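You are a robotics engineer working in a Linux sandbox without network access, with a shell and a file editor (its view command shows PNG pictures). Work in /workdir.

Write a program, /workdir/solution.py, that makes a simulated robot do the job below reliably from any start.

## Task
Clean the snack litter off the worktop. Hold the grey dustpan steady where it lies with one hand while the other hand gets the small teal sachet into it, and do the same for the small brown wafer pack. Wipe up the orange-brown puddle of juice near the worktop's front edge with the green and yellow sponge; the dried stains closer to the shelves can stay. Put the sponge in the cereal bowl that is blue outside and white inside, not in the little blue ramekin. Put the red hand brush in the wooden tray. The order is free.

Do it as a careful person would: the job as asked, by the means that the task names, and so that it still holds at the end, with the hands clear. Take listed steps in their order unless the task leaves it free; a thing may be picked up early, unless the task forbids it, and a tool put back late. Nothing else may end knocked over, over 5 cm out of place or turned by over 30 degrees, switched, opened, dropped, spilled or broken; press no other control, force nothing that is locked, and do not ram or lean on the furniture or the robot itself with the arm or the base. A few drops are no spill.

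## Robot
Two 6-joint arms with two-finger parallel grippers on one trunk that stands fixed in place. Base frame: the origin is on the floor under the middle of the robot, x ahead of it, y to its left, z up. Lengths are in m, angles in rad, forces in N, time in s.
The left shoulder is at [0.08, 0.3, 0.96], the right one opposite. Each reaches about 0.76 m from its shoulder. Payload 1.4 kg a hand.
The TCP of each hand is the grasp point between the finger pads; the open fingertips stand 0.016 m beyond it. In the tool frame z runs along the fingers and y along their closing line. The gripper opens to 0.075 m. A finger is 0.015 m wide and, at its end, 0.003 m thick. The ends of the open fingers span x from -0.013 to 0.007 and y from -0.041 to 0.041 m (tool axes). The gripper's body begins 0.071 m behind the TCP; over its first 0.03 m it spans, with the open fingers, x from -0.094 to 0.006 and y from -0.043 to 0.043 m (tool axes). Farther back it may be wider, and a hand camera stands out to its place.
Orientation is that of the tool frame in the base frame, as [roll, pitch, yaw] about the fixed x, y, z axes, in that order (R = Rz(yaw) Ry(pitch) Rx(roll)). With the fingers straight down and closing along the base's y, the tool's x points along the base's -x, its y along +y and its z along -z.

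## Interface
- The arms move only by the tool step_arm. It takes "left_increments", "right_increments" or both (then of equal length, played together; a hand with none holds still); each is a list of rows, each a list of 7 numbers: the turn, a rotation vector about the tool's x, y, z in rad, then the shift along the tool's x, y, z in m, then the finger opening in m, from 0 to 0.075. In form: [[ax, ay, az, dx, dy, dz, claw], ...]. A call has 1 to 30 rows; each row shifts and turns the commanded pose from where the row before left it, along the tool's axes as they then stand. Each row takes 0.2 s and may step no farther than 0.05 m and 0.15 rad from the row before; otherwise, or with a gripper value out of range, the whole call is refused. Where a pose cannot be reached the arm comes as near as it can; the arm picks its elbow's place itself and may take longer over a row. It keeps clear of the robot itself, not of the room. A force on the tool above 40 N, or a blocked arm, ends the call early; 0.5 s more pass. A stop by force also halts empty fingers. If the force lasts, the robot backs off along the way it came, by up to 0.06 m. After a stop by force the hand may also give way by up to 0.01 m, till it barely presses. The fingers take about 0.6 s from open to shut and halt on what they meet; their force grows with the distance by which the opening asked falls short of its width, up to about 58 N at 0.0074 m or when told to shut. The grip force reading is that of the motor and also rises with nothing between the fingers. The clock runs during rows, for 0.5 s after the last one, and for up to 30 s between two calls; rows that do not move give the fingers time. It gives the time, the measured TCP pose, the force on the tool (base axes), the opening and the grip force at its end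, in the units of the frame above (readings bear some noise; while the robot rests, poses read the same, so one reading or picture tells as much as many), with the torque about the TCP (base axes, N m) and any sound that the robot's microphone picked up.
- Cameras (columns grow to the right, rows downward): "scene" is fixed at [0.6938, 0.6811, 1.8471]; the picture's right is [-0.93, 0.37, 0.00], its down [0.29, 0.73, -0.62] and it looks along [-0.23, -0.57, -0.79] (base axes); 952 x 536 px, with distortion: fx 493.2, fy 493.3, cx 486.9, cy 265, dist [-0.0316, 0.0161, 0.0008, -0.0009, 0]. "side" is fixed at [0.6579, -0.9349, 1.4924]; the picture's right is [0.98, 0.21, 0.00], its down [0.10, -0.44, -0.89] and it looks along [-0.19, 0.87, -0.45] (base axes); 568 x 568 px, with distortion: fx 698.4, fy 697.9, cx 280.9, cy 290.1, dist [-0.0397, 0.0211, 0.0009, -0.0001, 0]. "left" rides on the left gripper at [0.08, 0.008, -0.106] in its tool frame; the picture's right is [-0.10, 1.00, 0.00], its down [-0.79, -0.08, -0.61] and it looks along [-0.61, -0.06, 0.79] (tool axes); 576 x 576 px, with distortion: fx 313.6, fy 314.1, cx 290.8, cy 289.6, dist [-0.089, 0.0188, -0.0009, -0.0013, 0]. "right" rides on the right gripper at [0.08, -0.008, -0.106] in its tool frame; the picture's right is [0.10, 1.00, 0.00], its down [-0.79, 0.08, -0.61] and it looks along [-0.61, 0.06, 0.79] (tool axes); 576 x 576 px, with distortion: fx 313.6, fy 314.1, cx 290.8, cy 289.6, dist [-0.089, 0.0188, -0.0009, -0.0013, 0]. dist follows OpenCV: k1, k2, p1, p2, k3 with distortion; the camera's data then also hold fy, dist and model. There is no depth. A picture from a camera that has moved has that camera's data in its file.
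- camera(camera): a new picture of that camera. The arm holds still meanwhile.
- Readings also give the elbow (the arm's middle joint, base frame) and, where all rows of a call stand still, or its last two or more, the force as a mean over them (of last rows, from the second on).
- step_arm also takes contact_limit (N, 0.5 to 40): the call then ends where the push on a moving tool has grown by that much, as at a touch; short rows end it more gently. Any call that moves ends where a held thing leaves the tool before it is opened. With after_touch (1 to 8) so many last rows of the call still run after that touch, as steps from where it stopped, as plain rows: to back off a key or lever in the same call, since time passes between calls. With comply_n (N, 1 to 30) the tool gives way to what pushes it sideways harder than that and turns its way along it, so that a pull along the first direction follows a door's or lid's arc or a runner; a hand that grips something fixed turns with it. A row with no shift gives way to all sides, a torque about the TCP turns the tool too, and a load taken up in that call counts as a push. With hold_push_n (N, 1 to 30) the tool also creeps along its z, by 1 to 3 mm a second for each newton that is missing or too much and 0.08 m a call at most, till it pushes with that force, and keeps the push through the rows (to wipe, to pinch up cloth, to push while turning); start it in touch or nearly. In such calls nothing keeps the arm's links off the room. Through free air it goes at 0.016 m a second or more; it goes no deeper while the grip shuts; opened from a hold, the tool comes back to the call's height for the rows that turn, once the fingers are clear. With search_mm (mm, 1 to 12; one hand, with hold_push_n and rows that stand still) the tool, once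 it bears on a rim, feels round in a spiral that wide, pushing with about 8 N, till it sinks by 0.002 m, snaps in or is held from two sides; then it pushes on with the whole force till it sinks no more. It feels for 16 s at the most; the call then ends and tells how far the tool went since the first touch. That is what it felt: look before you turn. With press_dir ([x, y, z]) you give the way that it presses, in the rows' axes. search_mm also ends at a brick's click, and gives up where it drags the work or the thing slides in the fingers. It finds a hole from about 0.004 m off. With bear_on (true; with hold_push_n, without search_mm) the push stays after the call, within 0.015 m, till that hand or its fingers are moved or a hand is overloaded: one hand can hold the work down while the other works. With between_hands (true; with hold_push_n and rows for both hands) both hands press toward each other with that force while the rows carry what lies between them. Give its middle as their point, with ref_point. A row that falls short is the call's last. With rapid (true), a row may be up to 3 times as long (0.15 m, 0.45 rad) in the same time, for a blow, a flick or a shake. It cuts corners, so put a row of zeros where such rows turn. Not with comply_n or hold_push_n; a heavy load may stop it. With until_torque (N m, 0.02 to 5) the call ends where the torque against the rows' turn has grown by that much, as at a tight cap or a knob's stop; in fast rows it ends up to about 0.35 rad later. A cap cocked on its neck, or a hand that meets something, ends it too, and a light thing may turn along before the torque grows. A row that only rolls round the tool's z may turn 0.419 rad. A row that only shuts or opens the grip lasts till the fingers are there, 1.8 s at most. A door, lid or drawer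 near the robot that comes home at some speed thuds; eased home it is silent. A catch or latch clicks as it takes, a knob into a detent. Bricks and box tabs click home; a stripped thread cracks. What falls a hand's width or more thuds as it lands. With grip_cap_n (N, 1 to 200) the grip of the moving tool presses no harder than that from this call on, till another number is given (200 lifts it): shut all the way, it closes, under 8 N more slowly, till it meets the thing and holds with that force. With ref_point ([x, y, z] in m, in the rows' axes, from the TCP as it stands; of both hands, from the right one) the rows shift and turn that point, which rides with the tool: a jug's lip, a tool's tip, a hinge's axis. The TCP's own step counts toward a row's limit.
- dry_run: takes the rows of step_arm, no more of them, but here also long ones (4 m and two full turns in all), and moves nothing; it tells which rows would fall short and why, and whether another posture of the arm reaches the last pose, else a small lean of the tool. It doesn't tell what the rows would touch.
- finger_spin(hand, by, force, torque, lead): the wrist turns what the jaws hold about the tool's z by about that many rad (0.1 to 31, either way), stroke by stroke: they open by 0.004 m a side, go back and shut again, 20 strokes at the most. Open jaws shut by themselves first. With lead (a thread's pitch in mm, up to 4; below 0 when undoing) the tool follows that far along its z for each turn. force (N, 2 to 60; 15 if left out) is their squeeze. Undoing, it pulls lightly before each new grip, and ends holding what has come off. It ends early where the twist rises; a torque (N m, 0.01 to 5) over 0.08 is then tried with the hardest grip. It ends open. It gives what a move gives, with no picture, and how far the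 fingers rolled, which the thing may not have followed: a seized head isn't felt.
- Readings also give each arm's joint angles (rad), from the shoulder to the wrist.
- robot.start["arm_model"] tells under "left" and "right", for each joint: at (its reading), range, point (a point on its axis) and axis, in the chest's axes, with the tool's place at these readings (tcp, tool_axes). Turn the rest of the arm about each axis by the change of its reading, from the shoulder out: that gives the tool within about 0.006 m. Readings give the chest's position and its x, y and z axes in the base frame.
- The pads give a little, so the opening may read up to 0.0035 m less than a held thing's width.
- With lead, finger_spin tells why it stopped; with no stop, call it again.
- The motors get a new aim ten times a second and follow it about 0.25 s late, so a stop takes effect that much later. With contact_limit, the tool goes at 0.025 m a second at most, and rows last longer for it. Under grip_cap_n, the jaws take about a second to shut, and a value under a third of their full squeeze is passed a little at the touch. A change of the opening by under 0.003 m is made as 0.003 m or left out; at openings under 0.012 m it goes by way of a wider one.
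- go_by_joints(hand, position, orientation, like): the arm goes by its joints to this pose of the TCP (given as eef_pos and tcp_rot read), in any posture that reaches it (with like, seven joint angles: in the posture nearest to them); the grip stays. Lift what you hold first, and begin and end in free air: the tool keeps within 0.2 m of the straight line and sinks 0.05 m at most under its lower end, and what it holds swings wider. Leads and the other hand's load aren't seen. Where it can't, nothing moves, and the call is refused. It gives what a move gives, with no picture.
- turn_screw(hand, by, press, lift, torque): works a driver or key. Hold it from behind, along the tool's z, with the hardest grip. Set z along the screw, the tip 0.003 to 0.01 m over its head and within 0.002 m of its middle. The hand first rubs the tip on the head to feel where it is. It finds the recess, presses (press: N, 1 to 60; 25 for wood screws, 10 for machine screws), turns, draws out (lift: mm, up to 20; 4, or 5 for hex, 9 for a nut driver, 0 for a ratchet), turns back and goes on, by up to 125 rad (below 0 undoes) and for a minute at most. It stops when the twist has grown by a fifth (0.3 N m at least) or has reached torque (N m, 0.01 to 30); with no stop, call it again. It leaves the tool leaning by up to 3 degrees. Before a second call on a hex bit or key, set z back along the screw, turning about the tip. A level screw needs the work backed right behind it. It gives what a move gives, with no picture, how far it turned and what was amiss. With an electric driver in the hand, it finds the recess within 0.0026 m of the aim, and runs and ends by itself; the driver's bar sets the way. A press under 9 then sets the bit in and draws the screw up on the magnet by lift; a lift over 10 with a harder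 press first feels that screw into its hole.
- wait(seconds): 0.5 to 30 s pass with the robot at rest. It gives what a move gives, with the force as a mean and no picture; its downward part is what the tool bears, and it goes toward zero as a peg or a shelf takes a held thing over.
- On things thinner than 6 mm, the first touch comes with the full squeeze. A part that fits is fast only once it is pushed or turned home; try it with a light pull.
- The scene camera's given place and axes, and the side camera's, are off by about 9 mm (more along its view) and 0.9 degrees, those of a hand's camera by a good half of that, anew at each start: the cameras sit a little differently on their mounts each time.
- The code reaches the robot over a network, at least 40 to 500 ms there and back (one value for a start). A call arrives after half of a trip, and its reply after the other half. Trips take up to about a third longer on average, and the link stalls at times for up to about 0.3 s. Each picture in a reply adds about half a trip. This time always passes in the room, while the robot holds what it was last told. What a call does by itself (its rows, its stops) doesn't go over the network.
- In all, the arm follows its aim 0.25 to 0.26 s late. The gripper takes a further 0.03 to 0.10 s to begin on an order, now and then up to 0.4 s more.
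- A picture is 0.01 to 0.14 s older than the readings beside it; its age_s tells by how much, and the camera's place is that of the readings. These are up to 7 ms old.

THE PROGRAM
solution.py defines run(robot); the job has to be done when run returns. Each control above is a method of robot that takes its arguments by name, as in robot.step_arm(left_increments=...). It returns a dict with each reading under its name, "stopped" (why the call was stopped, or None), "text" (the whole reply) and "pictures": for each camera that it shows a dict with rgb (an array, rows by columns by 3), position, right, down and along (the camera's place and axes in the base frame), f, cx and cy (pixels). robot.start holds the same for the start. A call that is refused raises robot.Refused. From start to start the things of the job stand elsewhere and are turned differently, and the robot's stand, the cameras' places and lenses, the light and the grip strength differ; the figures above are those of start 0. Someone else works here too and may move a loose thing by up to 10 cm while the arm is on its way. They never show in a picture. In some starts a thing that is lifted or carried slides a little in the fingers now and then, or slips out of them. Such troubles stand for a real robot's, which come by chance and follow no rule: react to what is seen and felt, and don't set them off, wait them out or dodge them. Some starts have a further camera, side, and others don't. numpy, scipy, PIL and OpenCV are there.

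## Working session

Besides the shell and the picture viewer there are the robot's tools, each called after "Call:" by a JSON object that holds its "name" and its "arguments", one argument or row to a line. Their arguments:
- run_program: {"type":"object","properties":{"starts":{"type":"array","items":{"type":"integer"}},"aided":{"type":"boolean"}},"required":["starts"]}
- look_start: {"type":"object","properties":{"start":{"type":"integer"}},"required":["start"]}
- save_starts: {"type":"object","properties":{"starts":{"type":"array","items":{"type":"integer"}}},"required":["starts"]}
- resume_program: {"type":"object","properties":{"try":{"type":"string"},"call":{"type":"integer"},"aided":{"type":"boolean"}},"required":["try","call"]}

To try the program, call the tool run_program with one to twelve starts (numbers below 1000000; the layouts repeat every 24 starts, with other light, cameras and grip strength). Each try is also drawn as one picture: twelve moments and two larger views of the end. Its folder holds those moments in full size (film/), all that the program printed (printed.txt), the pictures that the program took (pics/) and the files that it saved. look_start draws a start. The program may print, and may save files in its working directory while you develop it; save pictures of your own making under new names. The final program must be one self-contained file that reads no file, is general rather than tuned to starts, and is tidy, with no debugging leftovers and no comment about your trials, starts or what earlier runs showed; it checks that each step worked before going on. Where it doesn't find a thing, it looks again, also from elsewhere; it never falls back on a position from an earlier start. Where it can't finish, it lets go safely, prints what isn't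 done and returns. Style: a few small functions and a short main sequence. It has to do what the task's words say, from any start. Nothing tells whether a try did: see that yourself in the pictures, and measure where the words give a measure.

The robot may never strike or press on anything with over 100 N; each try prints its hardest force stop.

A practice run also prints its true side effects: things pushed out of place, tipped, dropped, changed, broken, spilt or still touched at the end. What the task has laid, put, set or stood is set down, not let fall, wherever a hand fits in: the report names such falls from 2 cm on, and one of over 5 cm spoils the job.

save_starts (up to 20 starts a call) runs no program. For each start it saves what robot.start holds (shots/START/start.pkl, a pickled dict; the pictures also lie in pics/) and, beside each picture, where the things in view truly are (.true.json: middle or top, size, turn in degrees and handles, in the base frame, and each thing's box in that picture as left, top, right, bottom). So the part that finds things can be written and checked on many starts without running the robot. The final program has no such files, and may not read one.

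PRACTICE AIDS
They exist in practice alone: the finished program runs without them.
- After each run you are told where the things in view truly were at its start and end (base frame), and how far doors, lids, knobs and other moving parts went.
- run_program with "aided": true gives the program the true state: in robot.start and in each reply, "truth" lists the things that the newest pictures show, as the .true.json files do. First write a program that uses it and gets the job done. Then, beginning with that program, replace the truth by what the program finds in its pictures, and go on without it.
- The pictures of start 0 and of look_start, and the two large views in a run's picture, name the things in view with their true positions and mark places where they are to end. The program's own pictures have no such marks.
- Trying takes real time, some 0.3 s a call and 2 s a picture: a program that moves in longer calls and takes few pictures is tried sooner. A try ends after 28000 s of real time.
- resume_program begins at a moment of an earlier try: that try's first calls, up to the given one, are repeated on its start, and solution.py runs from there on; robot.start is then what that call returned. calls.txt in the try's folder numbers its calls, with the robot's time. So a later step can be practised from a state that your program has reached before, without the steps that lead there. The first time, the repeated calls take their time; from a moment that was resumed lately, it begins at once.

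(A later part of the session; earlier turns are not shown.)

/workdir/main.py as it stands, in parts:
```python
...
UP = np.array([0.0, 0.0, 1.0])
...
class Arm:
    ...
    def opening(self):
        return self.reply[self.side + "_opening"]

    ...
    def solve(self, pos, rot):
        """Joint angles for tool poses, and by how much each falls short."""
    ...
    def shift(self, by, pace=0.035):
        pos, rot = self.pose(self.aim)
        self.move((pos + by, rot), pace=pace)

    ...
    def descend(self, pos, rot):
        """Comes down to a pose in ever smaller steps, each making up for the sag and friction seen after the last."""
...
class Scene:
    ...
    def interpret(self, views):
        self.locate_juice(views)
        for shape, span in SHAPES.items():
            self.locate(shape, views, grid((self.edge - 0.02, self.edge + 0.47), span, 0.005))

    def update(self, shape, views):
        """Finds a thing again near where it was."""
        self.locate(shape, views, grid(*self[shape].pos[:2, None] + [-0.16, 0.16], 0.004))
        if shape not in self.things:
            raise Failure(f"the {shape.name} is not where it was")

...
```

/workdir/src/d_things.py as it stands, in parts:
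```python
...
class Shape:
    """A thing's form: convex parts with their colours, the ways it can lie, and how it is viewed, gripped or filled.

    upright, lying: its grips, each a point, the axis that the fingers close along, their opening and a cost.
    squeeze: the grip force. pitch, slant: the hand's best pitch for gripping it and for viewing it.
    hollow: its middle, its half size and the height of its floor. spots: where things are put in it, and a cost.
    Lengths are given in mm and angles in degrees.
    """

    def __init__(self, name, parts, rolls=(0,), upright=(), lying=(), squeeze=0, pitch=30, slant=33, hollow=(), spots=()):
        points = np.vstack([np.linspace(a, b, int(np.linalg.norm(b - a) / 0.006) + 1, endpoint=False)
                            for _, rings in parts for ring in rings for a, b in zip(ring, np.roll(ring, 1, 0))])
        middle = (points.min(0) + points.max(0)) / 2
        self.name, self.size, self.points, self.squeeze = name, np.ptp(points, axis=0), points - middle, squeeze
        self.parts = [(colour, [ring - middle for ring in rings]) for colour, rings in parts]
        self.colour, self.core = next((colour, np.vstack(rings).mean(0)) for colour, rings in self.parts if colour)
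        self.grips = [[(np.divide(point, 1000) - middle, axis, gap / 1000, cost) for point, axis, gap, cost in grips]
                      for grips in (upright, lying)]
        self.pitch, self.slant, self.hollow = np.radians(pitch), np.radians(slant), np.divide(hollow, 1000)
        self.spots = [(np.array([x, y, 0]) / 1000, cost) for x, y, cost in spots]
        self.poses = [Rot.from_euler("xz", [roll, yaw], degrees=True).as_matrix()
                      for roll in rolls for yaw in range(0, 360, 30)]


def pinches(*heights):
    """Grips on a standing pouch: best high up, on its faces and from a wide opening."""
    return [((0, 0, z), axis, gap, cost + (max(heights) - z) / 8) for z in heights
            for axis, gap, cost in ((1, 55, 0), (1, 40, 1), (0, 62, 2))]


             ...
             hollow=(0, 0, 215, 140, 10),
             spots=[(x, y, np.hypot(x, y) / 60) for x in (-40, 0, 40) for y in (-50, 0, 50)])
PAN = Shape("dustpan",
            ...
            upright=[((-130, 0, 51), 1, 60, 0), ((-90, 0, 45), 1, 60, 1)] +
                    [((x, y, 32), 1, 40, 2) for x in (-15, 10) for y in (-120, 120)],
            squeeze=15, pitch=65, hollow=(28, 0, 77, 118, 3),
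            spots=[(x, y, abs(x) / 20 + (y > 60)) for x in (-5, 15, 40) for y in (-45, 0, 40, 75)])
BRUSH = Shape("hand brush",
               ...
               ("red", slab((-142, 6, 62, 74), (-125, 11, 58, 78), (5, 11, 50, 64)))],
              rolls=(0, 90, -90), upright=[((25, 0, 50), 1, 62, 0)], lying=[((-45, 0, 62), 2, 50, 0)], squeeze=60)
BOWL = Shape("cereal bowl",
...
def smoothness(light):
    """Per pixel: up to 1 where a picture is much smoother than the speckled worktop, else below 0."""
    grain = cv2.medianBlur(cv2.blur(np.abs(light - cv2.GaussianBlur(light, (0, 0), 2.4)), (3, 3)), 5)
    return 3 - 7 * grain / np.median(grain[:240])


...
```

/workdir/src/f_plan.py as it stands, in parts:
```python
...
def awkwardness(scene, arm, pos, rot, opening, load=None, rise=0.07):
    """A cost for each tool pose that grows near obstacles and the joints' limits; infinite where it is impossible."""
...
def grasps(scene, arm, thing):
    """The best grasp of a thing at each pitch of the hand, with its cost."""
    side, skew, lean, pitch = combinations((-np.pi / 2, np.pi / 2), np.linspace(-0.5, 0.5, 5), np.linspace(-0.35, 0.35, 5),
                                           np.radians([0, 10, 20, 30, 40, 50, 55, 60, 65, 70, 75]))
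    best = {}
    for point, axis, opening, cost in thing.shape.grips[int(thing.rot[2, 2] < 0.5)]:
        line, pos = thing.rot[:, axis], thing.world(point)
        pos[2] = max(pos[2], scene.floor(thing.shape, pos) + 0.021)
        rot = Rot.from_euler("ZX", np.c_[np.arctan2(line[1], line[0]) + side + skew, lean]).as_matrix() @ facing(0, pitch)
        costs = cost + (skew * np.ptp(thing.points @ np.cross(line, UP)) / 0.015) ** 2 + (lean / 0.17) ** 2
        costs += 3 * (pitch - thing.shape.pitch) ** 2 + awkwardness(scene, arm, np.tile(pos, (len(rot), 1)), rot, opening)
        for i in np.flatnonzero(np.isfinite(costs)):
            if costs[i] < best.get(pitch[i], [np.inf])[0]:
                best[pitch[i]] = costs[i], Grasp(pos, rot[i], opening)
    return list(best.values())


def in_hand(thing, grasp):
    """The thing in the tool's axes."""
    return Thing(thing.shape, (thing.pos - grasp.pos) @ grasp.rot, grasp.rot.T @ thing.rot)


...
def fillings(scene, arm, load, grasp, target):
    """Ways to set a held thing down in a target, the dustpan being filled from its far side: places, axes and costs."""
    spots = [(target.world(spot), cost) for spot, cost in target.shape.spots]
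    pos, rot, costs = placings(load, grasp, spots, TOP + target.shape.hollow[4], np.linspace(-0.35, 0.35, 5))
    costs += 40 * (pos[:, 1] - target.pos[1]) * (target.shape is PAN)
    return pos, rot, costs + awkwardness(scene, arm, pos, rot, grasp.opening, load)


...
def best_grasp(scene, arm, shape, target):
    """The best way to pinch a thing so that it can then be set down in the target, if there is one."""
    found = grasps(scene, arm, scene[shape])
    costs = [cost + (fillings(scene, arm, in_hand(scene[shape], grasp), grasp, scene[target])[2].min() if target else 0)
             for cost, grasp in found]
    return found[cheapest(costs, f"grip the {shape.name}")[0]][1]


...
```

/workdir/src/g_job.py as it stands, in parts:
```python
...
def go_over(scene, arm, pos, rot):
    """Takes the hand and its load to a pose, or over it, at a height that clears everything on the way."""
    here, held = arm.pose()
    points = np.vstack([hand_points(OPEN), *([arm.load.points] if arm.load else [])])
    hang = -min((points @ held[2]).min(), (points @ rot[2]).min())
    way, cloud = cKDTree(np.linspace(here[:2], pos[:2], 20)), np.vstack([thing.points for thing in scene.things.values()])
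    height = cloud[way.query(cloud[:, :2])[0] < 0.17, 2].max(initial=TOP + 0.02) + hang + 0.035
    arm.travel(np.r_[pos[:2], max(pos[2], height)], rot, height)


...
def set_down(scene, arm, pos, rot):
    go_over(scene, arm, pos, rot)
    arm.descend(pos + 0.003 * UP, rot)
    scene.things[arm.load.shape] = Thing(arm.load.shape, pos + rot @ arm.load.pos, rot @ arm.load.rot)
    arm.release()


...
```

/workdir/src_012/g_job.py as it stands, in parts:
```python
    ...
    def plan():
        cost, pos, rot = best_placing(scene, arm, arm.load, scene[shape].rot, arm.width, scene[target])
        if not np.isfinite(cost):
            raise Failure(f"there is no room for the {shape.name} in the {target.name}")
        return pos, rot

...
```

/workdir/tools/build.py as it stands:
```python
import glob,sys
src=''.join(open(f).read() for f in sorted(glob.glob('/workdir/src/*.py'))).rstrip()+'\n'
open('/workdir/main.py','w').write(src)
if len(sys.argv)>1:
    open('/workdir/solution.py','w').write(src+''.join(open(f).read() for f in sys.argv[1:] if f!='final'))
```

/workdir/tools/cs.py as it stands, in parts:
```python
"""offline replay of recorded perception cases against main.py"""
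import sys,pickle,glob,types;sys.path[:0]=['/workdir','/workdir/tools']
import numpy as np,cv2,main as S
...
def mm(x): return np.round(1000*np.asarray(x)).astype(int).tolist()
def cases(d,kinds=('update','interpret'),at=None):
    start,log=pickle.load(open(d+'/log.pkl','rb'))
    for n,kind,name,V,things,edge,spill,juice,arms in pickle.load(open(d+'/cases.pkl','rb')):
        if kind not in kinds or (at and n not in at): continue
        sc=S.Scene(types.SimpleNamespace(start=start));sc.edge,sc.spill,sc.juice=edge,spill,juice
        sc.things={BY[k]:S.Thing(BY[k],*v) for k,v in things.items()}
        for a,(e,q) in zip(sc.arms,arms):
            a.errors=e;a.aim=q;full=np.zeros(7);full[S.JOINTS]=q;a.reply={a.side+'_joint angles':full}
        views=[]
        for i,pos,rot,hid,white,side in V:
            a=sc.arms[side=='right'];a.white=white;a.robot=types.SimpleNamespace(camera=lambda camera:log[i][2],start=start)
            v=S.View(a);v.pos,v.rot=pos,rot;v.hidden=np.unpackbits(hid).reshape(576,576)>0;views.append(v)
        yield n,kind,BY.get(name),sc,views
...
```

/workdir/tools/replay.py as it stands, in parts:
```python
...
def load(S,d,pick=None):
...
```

View /workdir/view/a.png

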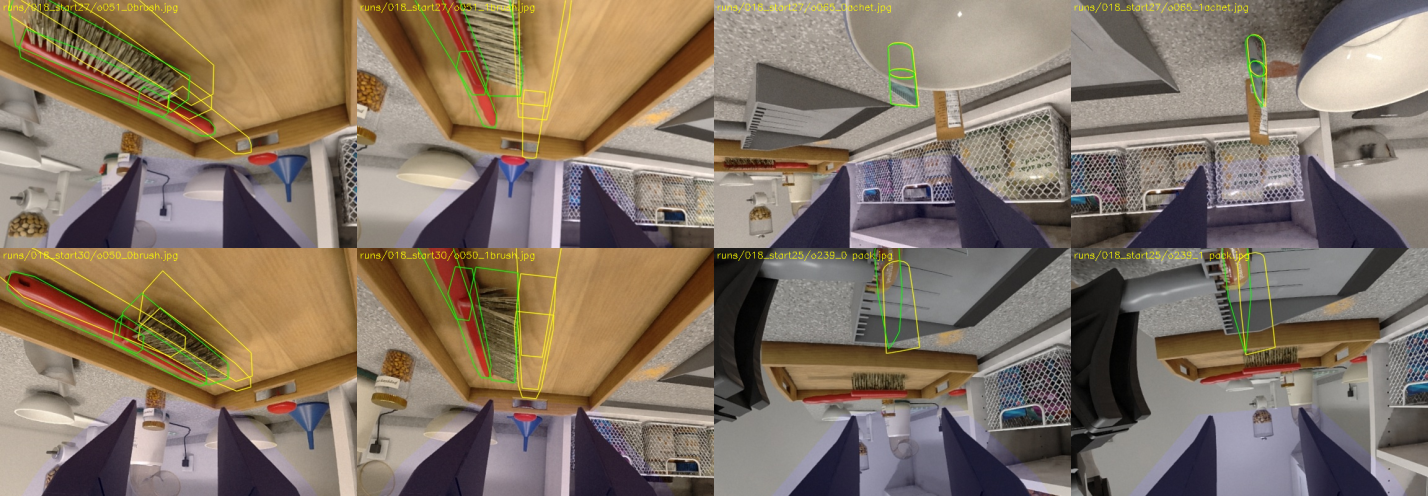

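```bash
cd /workdir && python3 - <<'E'
def sub(f,a,b):
    s=open(f).read();assert s.count(a)==1,(f,a,s.count(a));open(f,'w').write(s.replace(a,b))
D='src/d_things.py';F='src/f_plan.py';G='src/g_job.py'
sub(D,'''def pinches(*heights):
    """Grips on a standing pouch: best high up, on its faces and from a wide opening."""
    return [((0, 0, z), axis, gap, cost + (max(heights) - z) / 8) for z in heights
            for axis, gap, cost in ((1, 55, 0), (1, 40, 1), (0, 62, 2))]
''','''def pinches(high, low):
    """Grips on a standing pouch: best high up, on its faces and from a wide opening."""
    return [((0, 0, z), axis, gap, cost) for z, axis, gap, cost in
            ((high, 1, 56, 0), (high, 1, 42, 1.5), (low, 1, 56, 2.5), (low, 1, 42, 4), (low, 0, 62, 7))]
''')
sub(D,"squeeze=0, pitch=30, slant=33, hollow=(), spots=()):","squeeze=0, sag=0, pitch=30, slant=33,\n                 hollow=(), spots=()):")
sub(D,"    squeeze: the grip force. pitch, slant: the hand's best pitch for gripping it and for viewing it.\n","    squeeze: the grip force. sag: how far its weight pulls the hand down.\n    pitch, slant: the hand's best pitch for gripping it and for viewing it.\n")
sub(D,"self.pitch, self.slant, self.hollow = np.radians(pitch), np.radians(slant), np.divide(hollow, 1000)","self.pitch, self.slant = np.radians([pitch, slant])\n        self.sag, self.hollow = sag / 1000, np.divide(hollow, 1000)")
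sub(D,"squeeze=60)","\n              squeeze=60, sag=20)")
sub(D,"for y in (-50, 0, 50)])","for y in (-40, 0, 40)])")
sub(D,"((x, y, 32), 1, 40, 2)","((x, y, 32), 1, 50, 2)")
sub(D,"for x in (-5, 15, 40) for y in","for x in (-5, 15, 40, 65) for y in")
sub(F,"np.linspace(-0.5, 0.5, 5), np.linspace(-0.35, 0.35, 5),\n","np.linspace(-1, 1, 9), np.linspace(-0.35, 0.35, 5),\n")
sub(F,'''        costs += 3 * (pitch - thing.shape.pitch) ** 2 + awkwardness(scene, arm, np.tile(pos, (len(rot), 1)), rot, opening)
        for i in np.flatnonzero(np.isfinite(costs)):
''','''        fair = np.flatnonzero(costs < cost + 12)
        costs += 3 * (pitch - thing.shape.pitch) ** 2
        costs[fair] += awkwardness(scene, arm, np.tile(pos, (len(fair), 1)), rot[fair], opening)
        for i in fair:
''')
sub(G,"    hang = -min((points @ held[2]).min(), (points @ rot[2]).min())\n","    hang = (arm.load.shape.sag if arm.load else 0) - min((points @ held[2]).min(), (points @ rot[2]).min())\n")
sub(G,"    arm.descend(pos + 0.003 * UP, rot)\n","    arm.descend(pos + 0.003 * UP, rot)\n    arm.shift(-arm.load.shape.sag * UP, pace=0.008)\n")
E
sed -i 's/, \n/,\n/; s/[ ]*$//' src/*.py; python3 tools/build.py; cat > tools/plan.py <<'E'
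"""plan.py DIR CALL SHAPE: re-plan from the recorded scene after perception call CALL (right hand put on the pan for litter)"""
import sys,time;sys.path[:0]=['/workdir/tools']
from cs import *
def desc(rot):
    z=rot[:,2];return f"p{np.degrees(np.arccos(-z[2])):.0f}h{np.degrees(np.arctan2(z[1],z[0])):.0f}l{np.degrees(np.arcsin(rot[2,1])):.0f}"
def put(a,pos,rot): a.reply={a.side+'_joint angles':np.insert(a.solve(pos,rot)[0][0],2,0)}
for d,at,name in zip(*[iter(sys.argv[1:])]*3):
    n,kind,shape,sc,views=next(cases('runs/'+d,at=[int(at)]));sh=getattr(S,name);tg={S.BRUSH:S.TRAY,S.SPONGE:S.BOWL}.get(sh,S.PAN);arm=sc.arms[sh is S.BRUSH]
    sc.interpret(views) if kind=='interpret' else sc.update(shape,views)
    if tg is S.PAN: g=S.best_grasp(sc,sc.right,S.PAN,None);put(sc.right,g.pos,g.rot);print('pan',mm(g.pos),desc(g.rot))
    t=time.time()
    for c,g in S.grasps(sc,arm,sc[sh]):
        p,r,k=S.fillings(sc,arm,S.in_hand(sc[sh],g),g,sc[tg]);i=k.argmin()
        print(' ',desc(g.rot),f'o{g.opening*1000:.0f} z{mm(g.pos[2]-.88)} c{c:.1f} >',desc(r[i]),mm((p[i]-sc[tg].pos)@sc[tg].rot)[:2],f'{k[i]:.1f}')
    print(f'{time.time()-t:.0f}s')
E
export OMP_NUM_THREADS=1; grep survey runs/018_start32/trace.txt | cut -c1-4 | tr '\n' ' '; python3 tools/plan.py 018_start27 65 SACHET 018_start25 88 WAFER
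```

```text
26 s 89 s 129  184  299  344  pan [377, -92, 931] p60h-5l0
  p31h-12l10 o56 z48 c11.0 > p31h-42l10 [15, 75] 7.6
  p40h14l0 o56 z48 c7.5 > p40h-46l0 [15, 40] 3.4
  p60h-0l0 o56 z48 c8.2 > p60h-75l0 [40, -45] 3.4
  p51h22l10 o42 z48 c8.6 > p51h-83l10 [15, 40] 3.7
  p55h14l0 o42 z48 c8.7 > p55h-76l0 [15, 40] 3.4
  p28h-0l-20 o56 z48 c16.2 > p28h-0l-20 [15, 75] 11.9
  p22h-46l20 o56 z48 c18.6 > p22h-61l20 [15, 75] 11.7
  p20h-19l20 o56 z48 c17.6 > p22h-61l20 [16, 77] 15.4
4s
pan [419, 34, 931] p60h-1l0
  p70h-25l0 o56 z74 c6.6 > p70h-85l0 [15, -45] 3.5
  p75h-25l0 o56 z74 c10.6 > p75h-85l0 [15, -45] 7.4
  p67h-16l20 o56 z74 c11.7 > p67h-91l20 [-5, -45] 2.7
2s
```

```bash
cd /workdir && export OMP_NUM_THREADS=1; python3 tools/plan.py 018_start32 299 SACHET; grep -v " look " runs/018_start32/trace.txt | sed -n '/^2[5-9][0-9] /p' | cut -c1-170; python3 tools/build.py tools/dev.py
```

```text
pan [636, -139, 912] p50h-4l0
  p10h10l-10 o56 z48 c5.6 > p22h-106l-10 [-4, -50] inf
  p14h-21l10 o56 z48 c4.6 > p32h131l10 [-7, -40] inf
  p20h-37l0 o56 z48 c2.1 > p40h-22l0 [70, -47] 16.5
  p30h-51l0 o56 z48 c0.8 > p40h-6l0 [68, -45] 12.8
  p40h-51l0 o56 z48 c0.7 > p40h-6l0 [65, -45] 8.6
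  p50h-51l0 o56 z48 c0.9 > p50h-6l0 [65, -45] 6.4
  p55h-51l0 o56 z48 c1.1 > p55h-6l0 [65, -45] 6.3
  p60h-51l0 o56 z48 c1.5 > p60h-6l0 [65, -45] 6.4
3s
254 see sponge  [667, 335, 918] d [7, 1] y-0 q0.39/0.45 
254 done sponge t 533.0
258 see dustpan  [656, -20, 912] d [0, 0] y0 q0.30/0.30 
264 down [636, -139, 32] r p50 h-4 l0 err [1, 0, 2] aim [0, -5, -9] e1.25 F [1.0, 1.0, 2.0]
265 grip r (15,) 3 16.8
269 see teal sachet  [542, 168, 913] d [0, 0] y5 q0.36/0.38 
299 juice []
299 survey  tray[632, -387] stpan[656, -20] brush[639, -331]  bowl[656, 334] mekin[580, 704] ponge[668, 335] achet[542, 169]  pack[645, 27] []
```

Call:
{"name": "run_program", "arguments": {
  "starts": [31,33,34,35,36,37]
}}

```text
start 31: the program ran to its end; ended at 389 s after 177 calls; force stops 0; side effects: none; picture: runs/019_start31/film.png
truly, at the start (base frame, m): dustpan middle [0.542, 0.0, 0.912], turned 0.0 degrees; mint sachet middle [0.387, 0.149, 0.913], turned -11.0 degrees; wafer pack middle [0.712, 0.173, 0.927], turned 158.0 degrees; sponge middle [0.504, 0.422, 0.896]; cereal bowl middle [0.687, 0.318, 0.914], turned 85.0 degrees; hand brush middle [0.479, -0.175, 0.919], turned 0.0 degrees; wooden tray middle [0.585, -0.38, 0.911], turned 0.0 degrees; flour scoop middle [0.48, -0.65, 0.901], turned -70.0 degrees; kitchen scale tare button middle [0.664, 0.485, 0.899], slid to -0.0 (shut 0.0, open 0.002)
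truly, at the end (base frame, m): dustpan middle [0.543, 0.001, 0.912], turned 0.0 degrees; mint sachet middle [0.567, 0.038, 0.916]; wafer pack middle [0.545, -0.051, 0.93]; sponge middle [0.694, 0.318, 0.922], turned 8.0 degrees; cereal bowl middle [0.687, 0.318, 0.914], turned 85.0 degrees; hand brush middle [0.547, -0.385, 0.928], turned -1.0 degrees; wooden tray middle [0.585, -0.38, 0.911], turned 0.0 degrees; flour scoop middle [0.48, -0.65, 0.901], turned -70.0 degrees; kitchen scale tare button middle [0.664, 0.485, 0.899], slid to -0.0 (shut 0.0, open 0.002); ramekin middle [0.52, 0.71, 0.903], turned -90.0 degrees
truly, parts that move: kitchen scale tare button slides from 0 (shut) to 2 (open) mm: -0 at the start, -0 to -0 on the way, -0 at the end; top right pantry counter drawer slides from 0 (shut) to 705 (open) mm: 0 at the start, 0 to 0 on the way, 0 at the end; dial turns from 0 (shut) to 355 (open) degrees: 0 at the start, 0 to 0 on the way, 0 at the end; middle pantry counter cupboard door turns from 0 (shut) to 94 (open) degrees: 0 at the start, 0 to 0 on the way, 0 at the end

start 33: the program ran to its end; ended at 379 s after 185 calls; force stops 0; side effects: none; picture: runs/019_start33/film.png
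truly, at the start (base frame, m): dustpan middle [0.542, 0.0, 0.912], turned 0.0 degrees; mint sachet middle [0.525, 0.214, 0.913], turned -9.0 degrees; wafer pack middle [0.577, 0.193, 0.927], turned 131.0 degrees; sponge middle [0.424, 0.427, 0.896]; cereal bowl middle [0.666, 0.332, 0.914], turned 46.0 degrees; hand brush middle [0.579, -0.178, 0.919], turned 178.0 degrees; wooden tray middle [0.585, -0.38, 0.911], turned 0.0 degrees; flour scoop middle [0.48, -0.65, 0.901], turned -70.0 degrees; kitchen scale tare button middle [0.664, 0.485, 0.899], slid to -0.0 (shut 0.0, open 0.002)
truly, at the end (base frame, m): dustpan middle [0.543, -0.003, 0.912], turned 0.0 degrees; mint sachet middle [0.591, 0.027, 0.889]; wafer pack middle [0.593, -0.024, 0.891]; sponge middle [0.672, 0.336, 0.922]; cereal bowl middle [0.666, 0.332, 0.914], turned 46.0 degrees; hand brush middle [0.587, -0.381, 0.928], turned 178.0 degrees; wooden tray middle [0.585, -0.38, 0.911], turned 0.0 degrees; flour scoop middle [0.48, -0.65, 0.901], turned -70.0 degrees; kitchen scale tare button middle [0.664, 0.485, 0.899], slid to -0.0 (shut 0.0, open 0.002); ramekin middle [0.52, 0.71, 0.903], turned -90.0 degrees
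truly, parts that move: kitchen scale tare button slides from 0 (shut) to 2 (open) mm: -0 at the start, -0 to -0 on the way, -0 at the end; top right pantry counter drawer slides from 0 (shut) to 705 (open) mm: 0 at the start, 0 to 0 on the way, 0 at the end; dial turns from 0 (shut) to 355 (open) degrees: 0 at the start, 0 to 0 on the way, 0 at the end; second right pantry counter drawer slides from 0 (shut) to 705 (open) mm: 0 at the start, 0 to 0 on the way, 0 at the end; left pantry counter cupboard door turns from 0 (shut) to 94 (open) degrees: 0 at the start, 0 to 0 on the way, 0 at the end; middle pantry counter cupboard door turns from 0 (shut) to 94 (open) degrees: 0 at the start, 0 to 0 on the way, 0 at the end
110 see wafer pack MOVED [579, -33, 895] d [47, 20] y129 q-0.34/0.21 LY

start 34: the program ran to its end; ended at 356 s after 177 calls; force stops 0; side effects: none; picture: runs/019_start34/film.png
truly, at the start (base frame, m): dustpan middle [0.496, 0.042, 0.912], turned -1.0 degrees; mint sachet middle [0.586, 0.229, 0.913], turned 154.0 degrees; wafer pack middle [0.733, 0.157, 0.927], turned -9.0 degrees; sponge middle [0.421, 0.479, 0.896]; cereal bowl middle [0.6, 0.34, 0.914], turned -90.0 degrees; hand brush middle [0.479, -0.175, 0.919], turned 0.0 degrees; wooden tray middle [0.585, -0.38, 0.911], turned 0.0 degrees; flour scoop middle [0.48, -0.65, 0.901], turned -70.0 degrees; kitchen scale tare button middle [0.664, 0.485, 0.899], slid to -0.0 (shut 0.0, open 0.002)
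truly, at the end (base frame, m): dustpan middle [0.497, 0.043, 0.912], turned -1.0 degrees; mint sachet middle [0.527, 0.038, 0.917]; wafer pack middle [0.518, 0.002, 0.93]; sponge middle [0.608, 0.343, 0.921], turned -2.0 degrees; cereal bowl middle [0.601, 0.342, 0.914], turned -89.0 degrees; hand brush middle [0.543, -0.383, 0.928], turned -1.0 degrees; wooden tray middle [0.585, -0.38, 0.911], turned 0.0 degrees; flour scoop middle [0.48, -0.65, 0.901], turned -70.0 degrees; kitchen scale tare button middle [0.664, 0.485, 0.899], slid to -0.0 (shut 0.0, open 0.002); ramekin middle [0.52, 0.71, 0.903], turned -90.0 degrees
truly, parts that move: kitchen scale tare button slides from 0 (shut) to 2 (open) mm: -0 at the start, -0 to -0 on the way, -0 at the end; dial turns from 0 (shut) to 355 (open) degrees: 0 at the start, 0 to 0 on the way, 0 at the end; middle pantry counter cupboard door turns from 0 (shut) to 94 (open) degrees: 0 at the start, 0 to 0 on the way, 0 at the end; left pantry counter cupboard door turns from 0 (shut) to 94 (open) degrees: 0 at the start, 0 to 0 on the way, 0 at the end

start 35: the program ran to its end; ended at 422 s after 177 calls; force stops 0; side effects: none; picture: runs/019_start35/film.png
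truly, at the start (base frame, m): dustpan middle [0.542, 0.05, 0.912], turned 0.0 degrees; mint sachet middle [0.52, 0.203, 0.913], turned 134.0 degrees; wafer pack middle [0.75, 0.237, 0.927], turned -157.0 degrees; sponge middle [0.462, 0.556, 0.896]; cereal bowl middle [0.622, 0.377, 0.914], turned 114.0 degrees; hand brush middle [0.479, -0.125, 0.919], turned 0.0 degrees; wooden tray middle [0.585, -0.33, 0.911], turned 0.0 degrees; flour scoop middle [0.48, -0.6, 0.901], turned -70.0 degrees; kitchen scale tare button middle [0.664, 0.535, 0.899], slid to -0.0 (shut 0.0, open 0.002)
truly, at the end (base frame, m): dustpan middle [0.544, 0.049, 0.912], turned 1.0 degrees; mint sachet middle [0.565, 0.089, 0.916]; wafer pack middle [0.539, 0.005, 0.929]; sponge middle [0.63, 0.377, 0.921], turned -170.0 degrees; cereal bowl middle [0.622, 0.377, 0.914], turned 114.0 degrees; hand brush middle [0.545, -0.334, 0.928], turned 0.0 degrees; wooden tray middle [0.585, -0.33, 0.911], turned 0.0 degrees; flour scoop middle [0.48, -0.6, 0.901], turned -70.0 degrees; kitchen scale tare button middle [0.664, 0.535, 0.899], slid to -0.0 (shut 0.0, open 0.002)
truly, parts that move: kitchen scale tare button slides from 0 (shut) to 2 (open) mm: -0 at the start, -0 to -0 on the way, -0 at the end; dial turns from 0 (shut) to 355 (open) degrees: 0 at the start, 0 to 0 on the way, 0 at the end; left pantry counter cupboard door turns from 0 (shut) to 94 (open) degrees: 0 at the start, 0 to 0 on the way, 0 at the end; middle pantry counter cupboard door turns from 0 (shut) to 94 (open) degrees: 0 at the start, 0 to 0 on the way, 0 at the end

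start 36: the program ran to its end; ended at 495 s after 243 calls; force stops 0; side effects: none; picture: runs/019_start36/film.png
truly, at the start (base frame, m): dustpan middle [0.542, 0.05, 0.912], turned 0.0 degrees; mint sachet middle [0.571, 0.267, 0.913], turned 63.0 degrees; wafer pack middle [0.517, 0.339, 0.927], turned 177.0 degrees; sponge middle [0.454, 0.442, 0.896]; cereal bowl middle [0.657, 0.416, 0.914], turned -89.0 degrees; hand brush middle [0.625, -0.127, 0.919], turned -178.0 degrees; wooden tray middle [0.585, -0.33, 0.911], turned 0.0 degrees; flour scoop middle [0.48, -0.6, 0.901], turned -70.0 degrees; kitchen scale tare button middle [0.664, 0.535, 0.899], slid to -0.0 (shut 0.0, open 0.002)
truly, at the end (base frame, m): dustpan middle [0.543, 0.049, 0.912], turned 0.0 degrees; mint sachet middle [0.588, 0.083, 0.916]; wafer pack middle [0.54, 0.045, 0.929]; sponge middle [0.668, 0.421, 0.924], turned 24.0 degrees; cereal bowl middle [0.657, 0.416, 0.914], turned -89.0 degrees; hand brush middle [0.59, -0.337, 0.928], turned -179.0 degrees; wooden tray middle [0.585, -0.33, 0.911], turned 0.0 degrees; flour scoop middle [0.48, -0.6, 0.901], turned -70.0 degrees; kitchen scale tare button middle [0.664, 0.535, 0.899], slid to -0.0 (shut 0.0, open 0.002); jar lid middle [0.7, -0.58, 0.972], turned -90.0 degrees
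truly, parts that move: kitchen scale tare button slides from 0 (shut) to 2 (open) mm: -0 at the start, -0 to -0 on the way, -0 at the end; dial turns from 0 (shut) to 355 (open) degrees: 0 at the start, 0 to 0 on the way, 0 at the end

start 37: the program ran to its end; ended at 373 s after 178 calls; force stops 0; side effects: none; picture: runs/019_start37/film.png
truly, at the start (base frame, m): dustpan middle [0.534, -0.034, 0.912], turned 3.0 degrees; mint sachet middle [0.591, 0.155, 0.913], turned 168.0 degrees; wafer pack middle [0.723, 0.217, 0.927], turned -5.0 degrees; sponge middle [0.451, 0.375, 0.896]; cereal bowl middle [0.601, 0.305, 0.914], turned -97.0 degrees; hand brush middle [0.479, -0.225, 0.919], turned 0.0 degrees; wooden tray middle [0.585, -0.43, 0.911], turned 0.0 degrees; flour scoop middle [0.48, -0.7, 0.901], turned -70.0 degrees; kitchen scale tare button middle [0.664, 0.435, 0.899], slid to -0.0 (shut 0.0, open 0.002); ramekin middle [0.52, 0.66, 0.903], turned -90.0 degrees
truly, at the end (base frame, m): dustpan middle [0.535, -0.035, 0.912], turned 3.0 degrees; mint sachet middle [0.555, -0.035, 0.916]; wafer pack middle [0.527, -0.083, 0.929]; sponge middle [0.608, 0.305, 0.921], turned -8.0 degrees; cereal bowl middle [0.601, 0.305, 0.914], turned -97.0 degrees; hand brush middle [0.544, -0.438, 0.928], turned -2.0 degrees; wooden tray middle [0.585, -0.43, 0.911], turned 0.0 degrees; ramekin middle [0.52, 0.66, 0.903], turned -90.0 degrees; flour scoop middle [0.48, -0.7, 0.901], turned -70.0 degrees; kitchen scale tare button middle [0.664, 0.435, 0.899], slid to -0.0 (shut 0.0, open 0.002)
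truly, parts that move: kitchen scale tare button slides from 0 (shut) to 2 (open) mm: -0 at the start, -0 to -0 on the way, -0 at the end; top right pantry counter drawer slides from 0 (shut) to 705 (open) mm: 0 at the start, 0 to 0 on the way, 0 at the end; dial turns from 0 (shut) to 355 (open) degrees: 0 at the start, 0 to 0 on the way, 0 at the end; second right pantry counter drawer slides from 0 (shut) to 705 (open) mm: 0 at the start, 0 to 0 on the way, 0 at the end; middle pantry counter cupboard door turns from 0 (shut) to 94 (open) degrees: 0 at the start, 0 to 0 on the way, 0 at the end; left pantry counter cupboard door turns from 0 (shut) to 94 (open) degrees: 0 at the start, 0 to 0 on the way, 0 at the end
```

```bash
cd /workdir
cp -r src src_019; cat > tools/sum.sh <<'E'
for d in /workdir/runs/$1_*; do echo "${d##*_} surveys $(grep -c ' survey ' $d/trace.txt) juice $(grep ' juice \[' $d/trace.txt | cut -d' ' -f3- | tr -d '\n ') grips $(grep ' grip ' $d/trace.txt | awk '{printf "%s/%.0f ",$5,$6}') minq $(grep ' see ' $d/trace.txt | sed 's/.*q[-0-9.]*\///' | sort -n | head -1)"; grep "LOST\|FAIL\|Not done" $d/trace.txt | cut -c1-100|head -4; done
E
bash tools/sum.sh 019; grep -v " look " runs/019_start36/trace.txt | cut -c1-150 | tail -22
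```

```text
start31 surveys 2 juice [981][][] grips 36/52 22/16 3/4 2/6 42/7  minq 0.17 
start33 surveys 2 juice [863][9][][] grips 36/59 22/13 2/29 2/32 42/7  minq 0.13 
start34 surveys 2 juice [973][][] grips 36/52 22/16 2/30 2/3 44/8  minq 0.08 
start35 surveys 2 juice [849][][] grips 36/53 22/10 2/4 2/6 45/7  minq 0.20 
start36 surveys 3 juice [976][][9][][] grips 36/58 22/13 2/26 3/6 42/8 39/8  minq 0.17 
start37 surveys 2 juice [988][][] grips 36/52 22/16 2/28 2/22 44/8  minq 0.22 
118 see sponge  [461, 438, 896] d [0, 3] y0 q0.87/0.93 
123 down [461, 438, 23] l p40 h82 l0 err [0, 0, -1] aim [-1, 0, -7] e1.67 F [1.0, 0.0, 2.0]
124 grip l (12,) 42 8.0
131 down [447, 287, 22] l p40 h66 l-1 err [2, 0, 1] aim [0, 1, -7] e1.79 F [-1.0, 0.0, 3.0]
136 juice []
138 see cereal bowl  [673, 414, 912] d [4, 4] y2 q0.55/0.66 
144 down [672, 414, 54] l p50 h36 l-1 err [0, 1, 1] aim [1, 2, 8] e0.92 F [8.0, -0.0, 2.0]
151 see sponge  [671, 411, 925] d [-2, -3] y1 q0.59/0.59 
151 done sponge t 322.1
179 juice [9]
179 survey  tray[582, -347] stpan[543, 41] brush[582, -347]  bowl[669, 410] mekin[532, 754] ponge[671, 412] achet[588, 72]  pack[539, 36] [9]
183 see sponge  [668, 409, 925] d [-2, -3] y-1 q0.63/0.63 
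188 down [667, 408, 53] l p50 h38 l0 err [0, 0, 0] aim [1, 1, 7] e0.94 F [7.0, 0.0, 1.0]
189 grip l (12,) 39 7.5
196 down [421, 315, 31] l p50 h38 l-0 err [3, -1, 1] aim [1, 2, -6] e2.32 F [-2.0, 1.0, 2.0]
200 juice []
202 see cereal bowl  [673, 411, 912] d [4, 1] y-1 q0.62/0.68 
208 down [671, 410, 56] l p50 h23 l-0 err [1, 0, 1] aim [2, 2, 1] e1.05 F [5.0, 1.0, 1.0]
215 see sponge  [683, 412, 925] d [10, 1] y-1 q0.59/0.70 
215 done sponge t 446.2
243 juice []
243 survey  tray[582, -347] stpan[543, 41] brush[582, -347]  bowl[670, 411] mekin[532, 756] ponge[684, 415] achet[589, 73]  pack[540, 37] []
```

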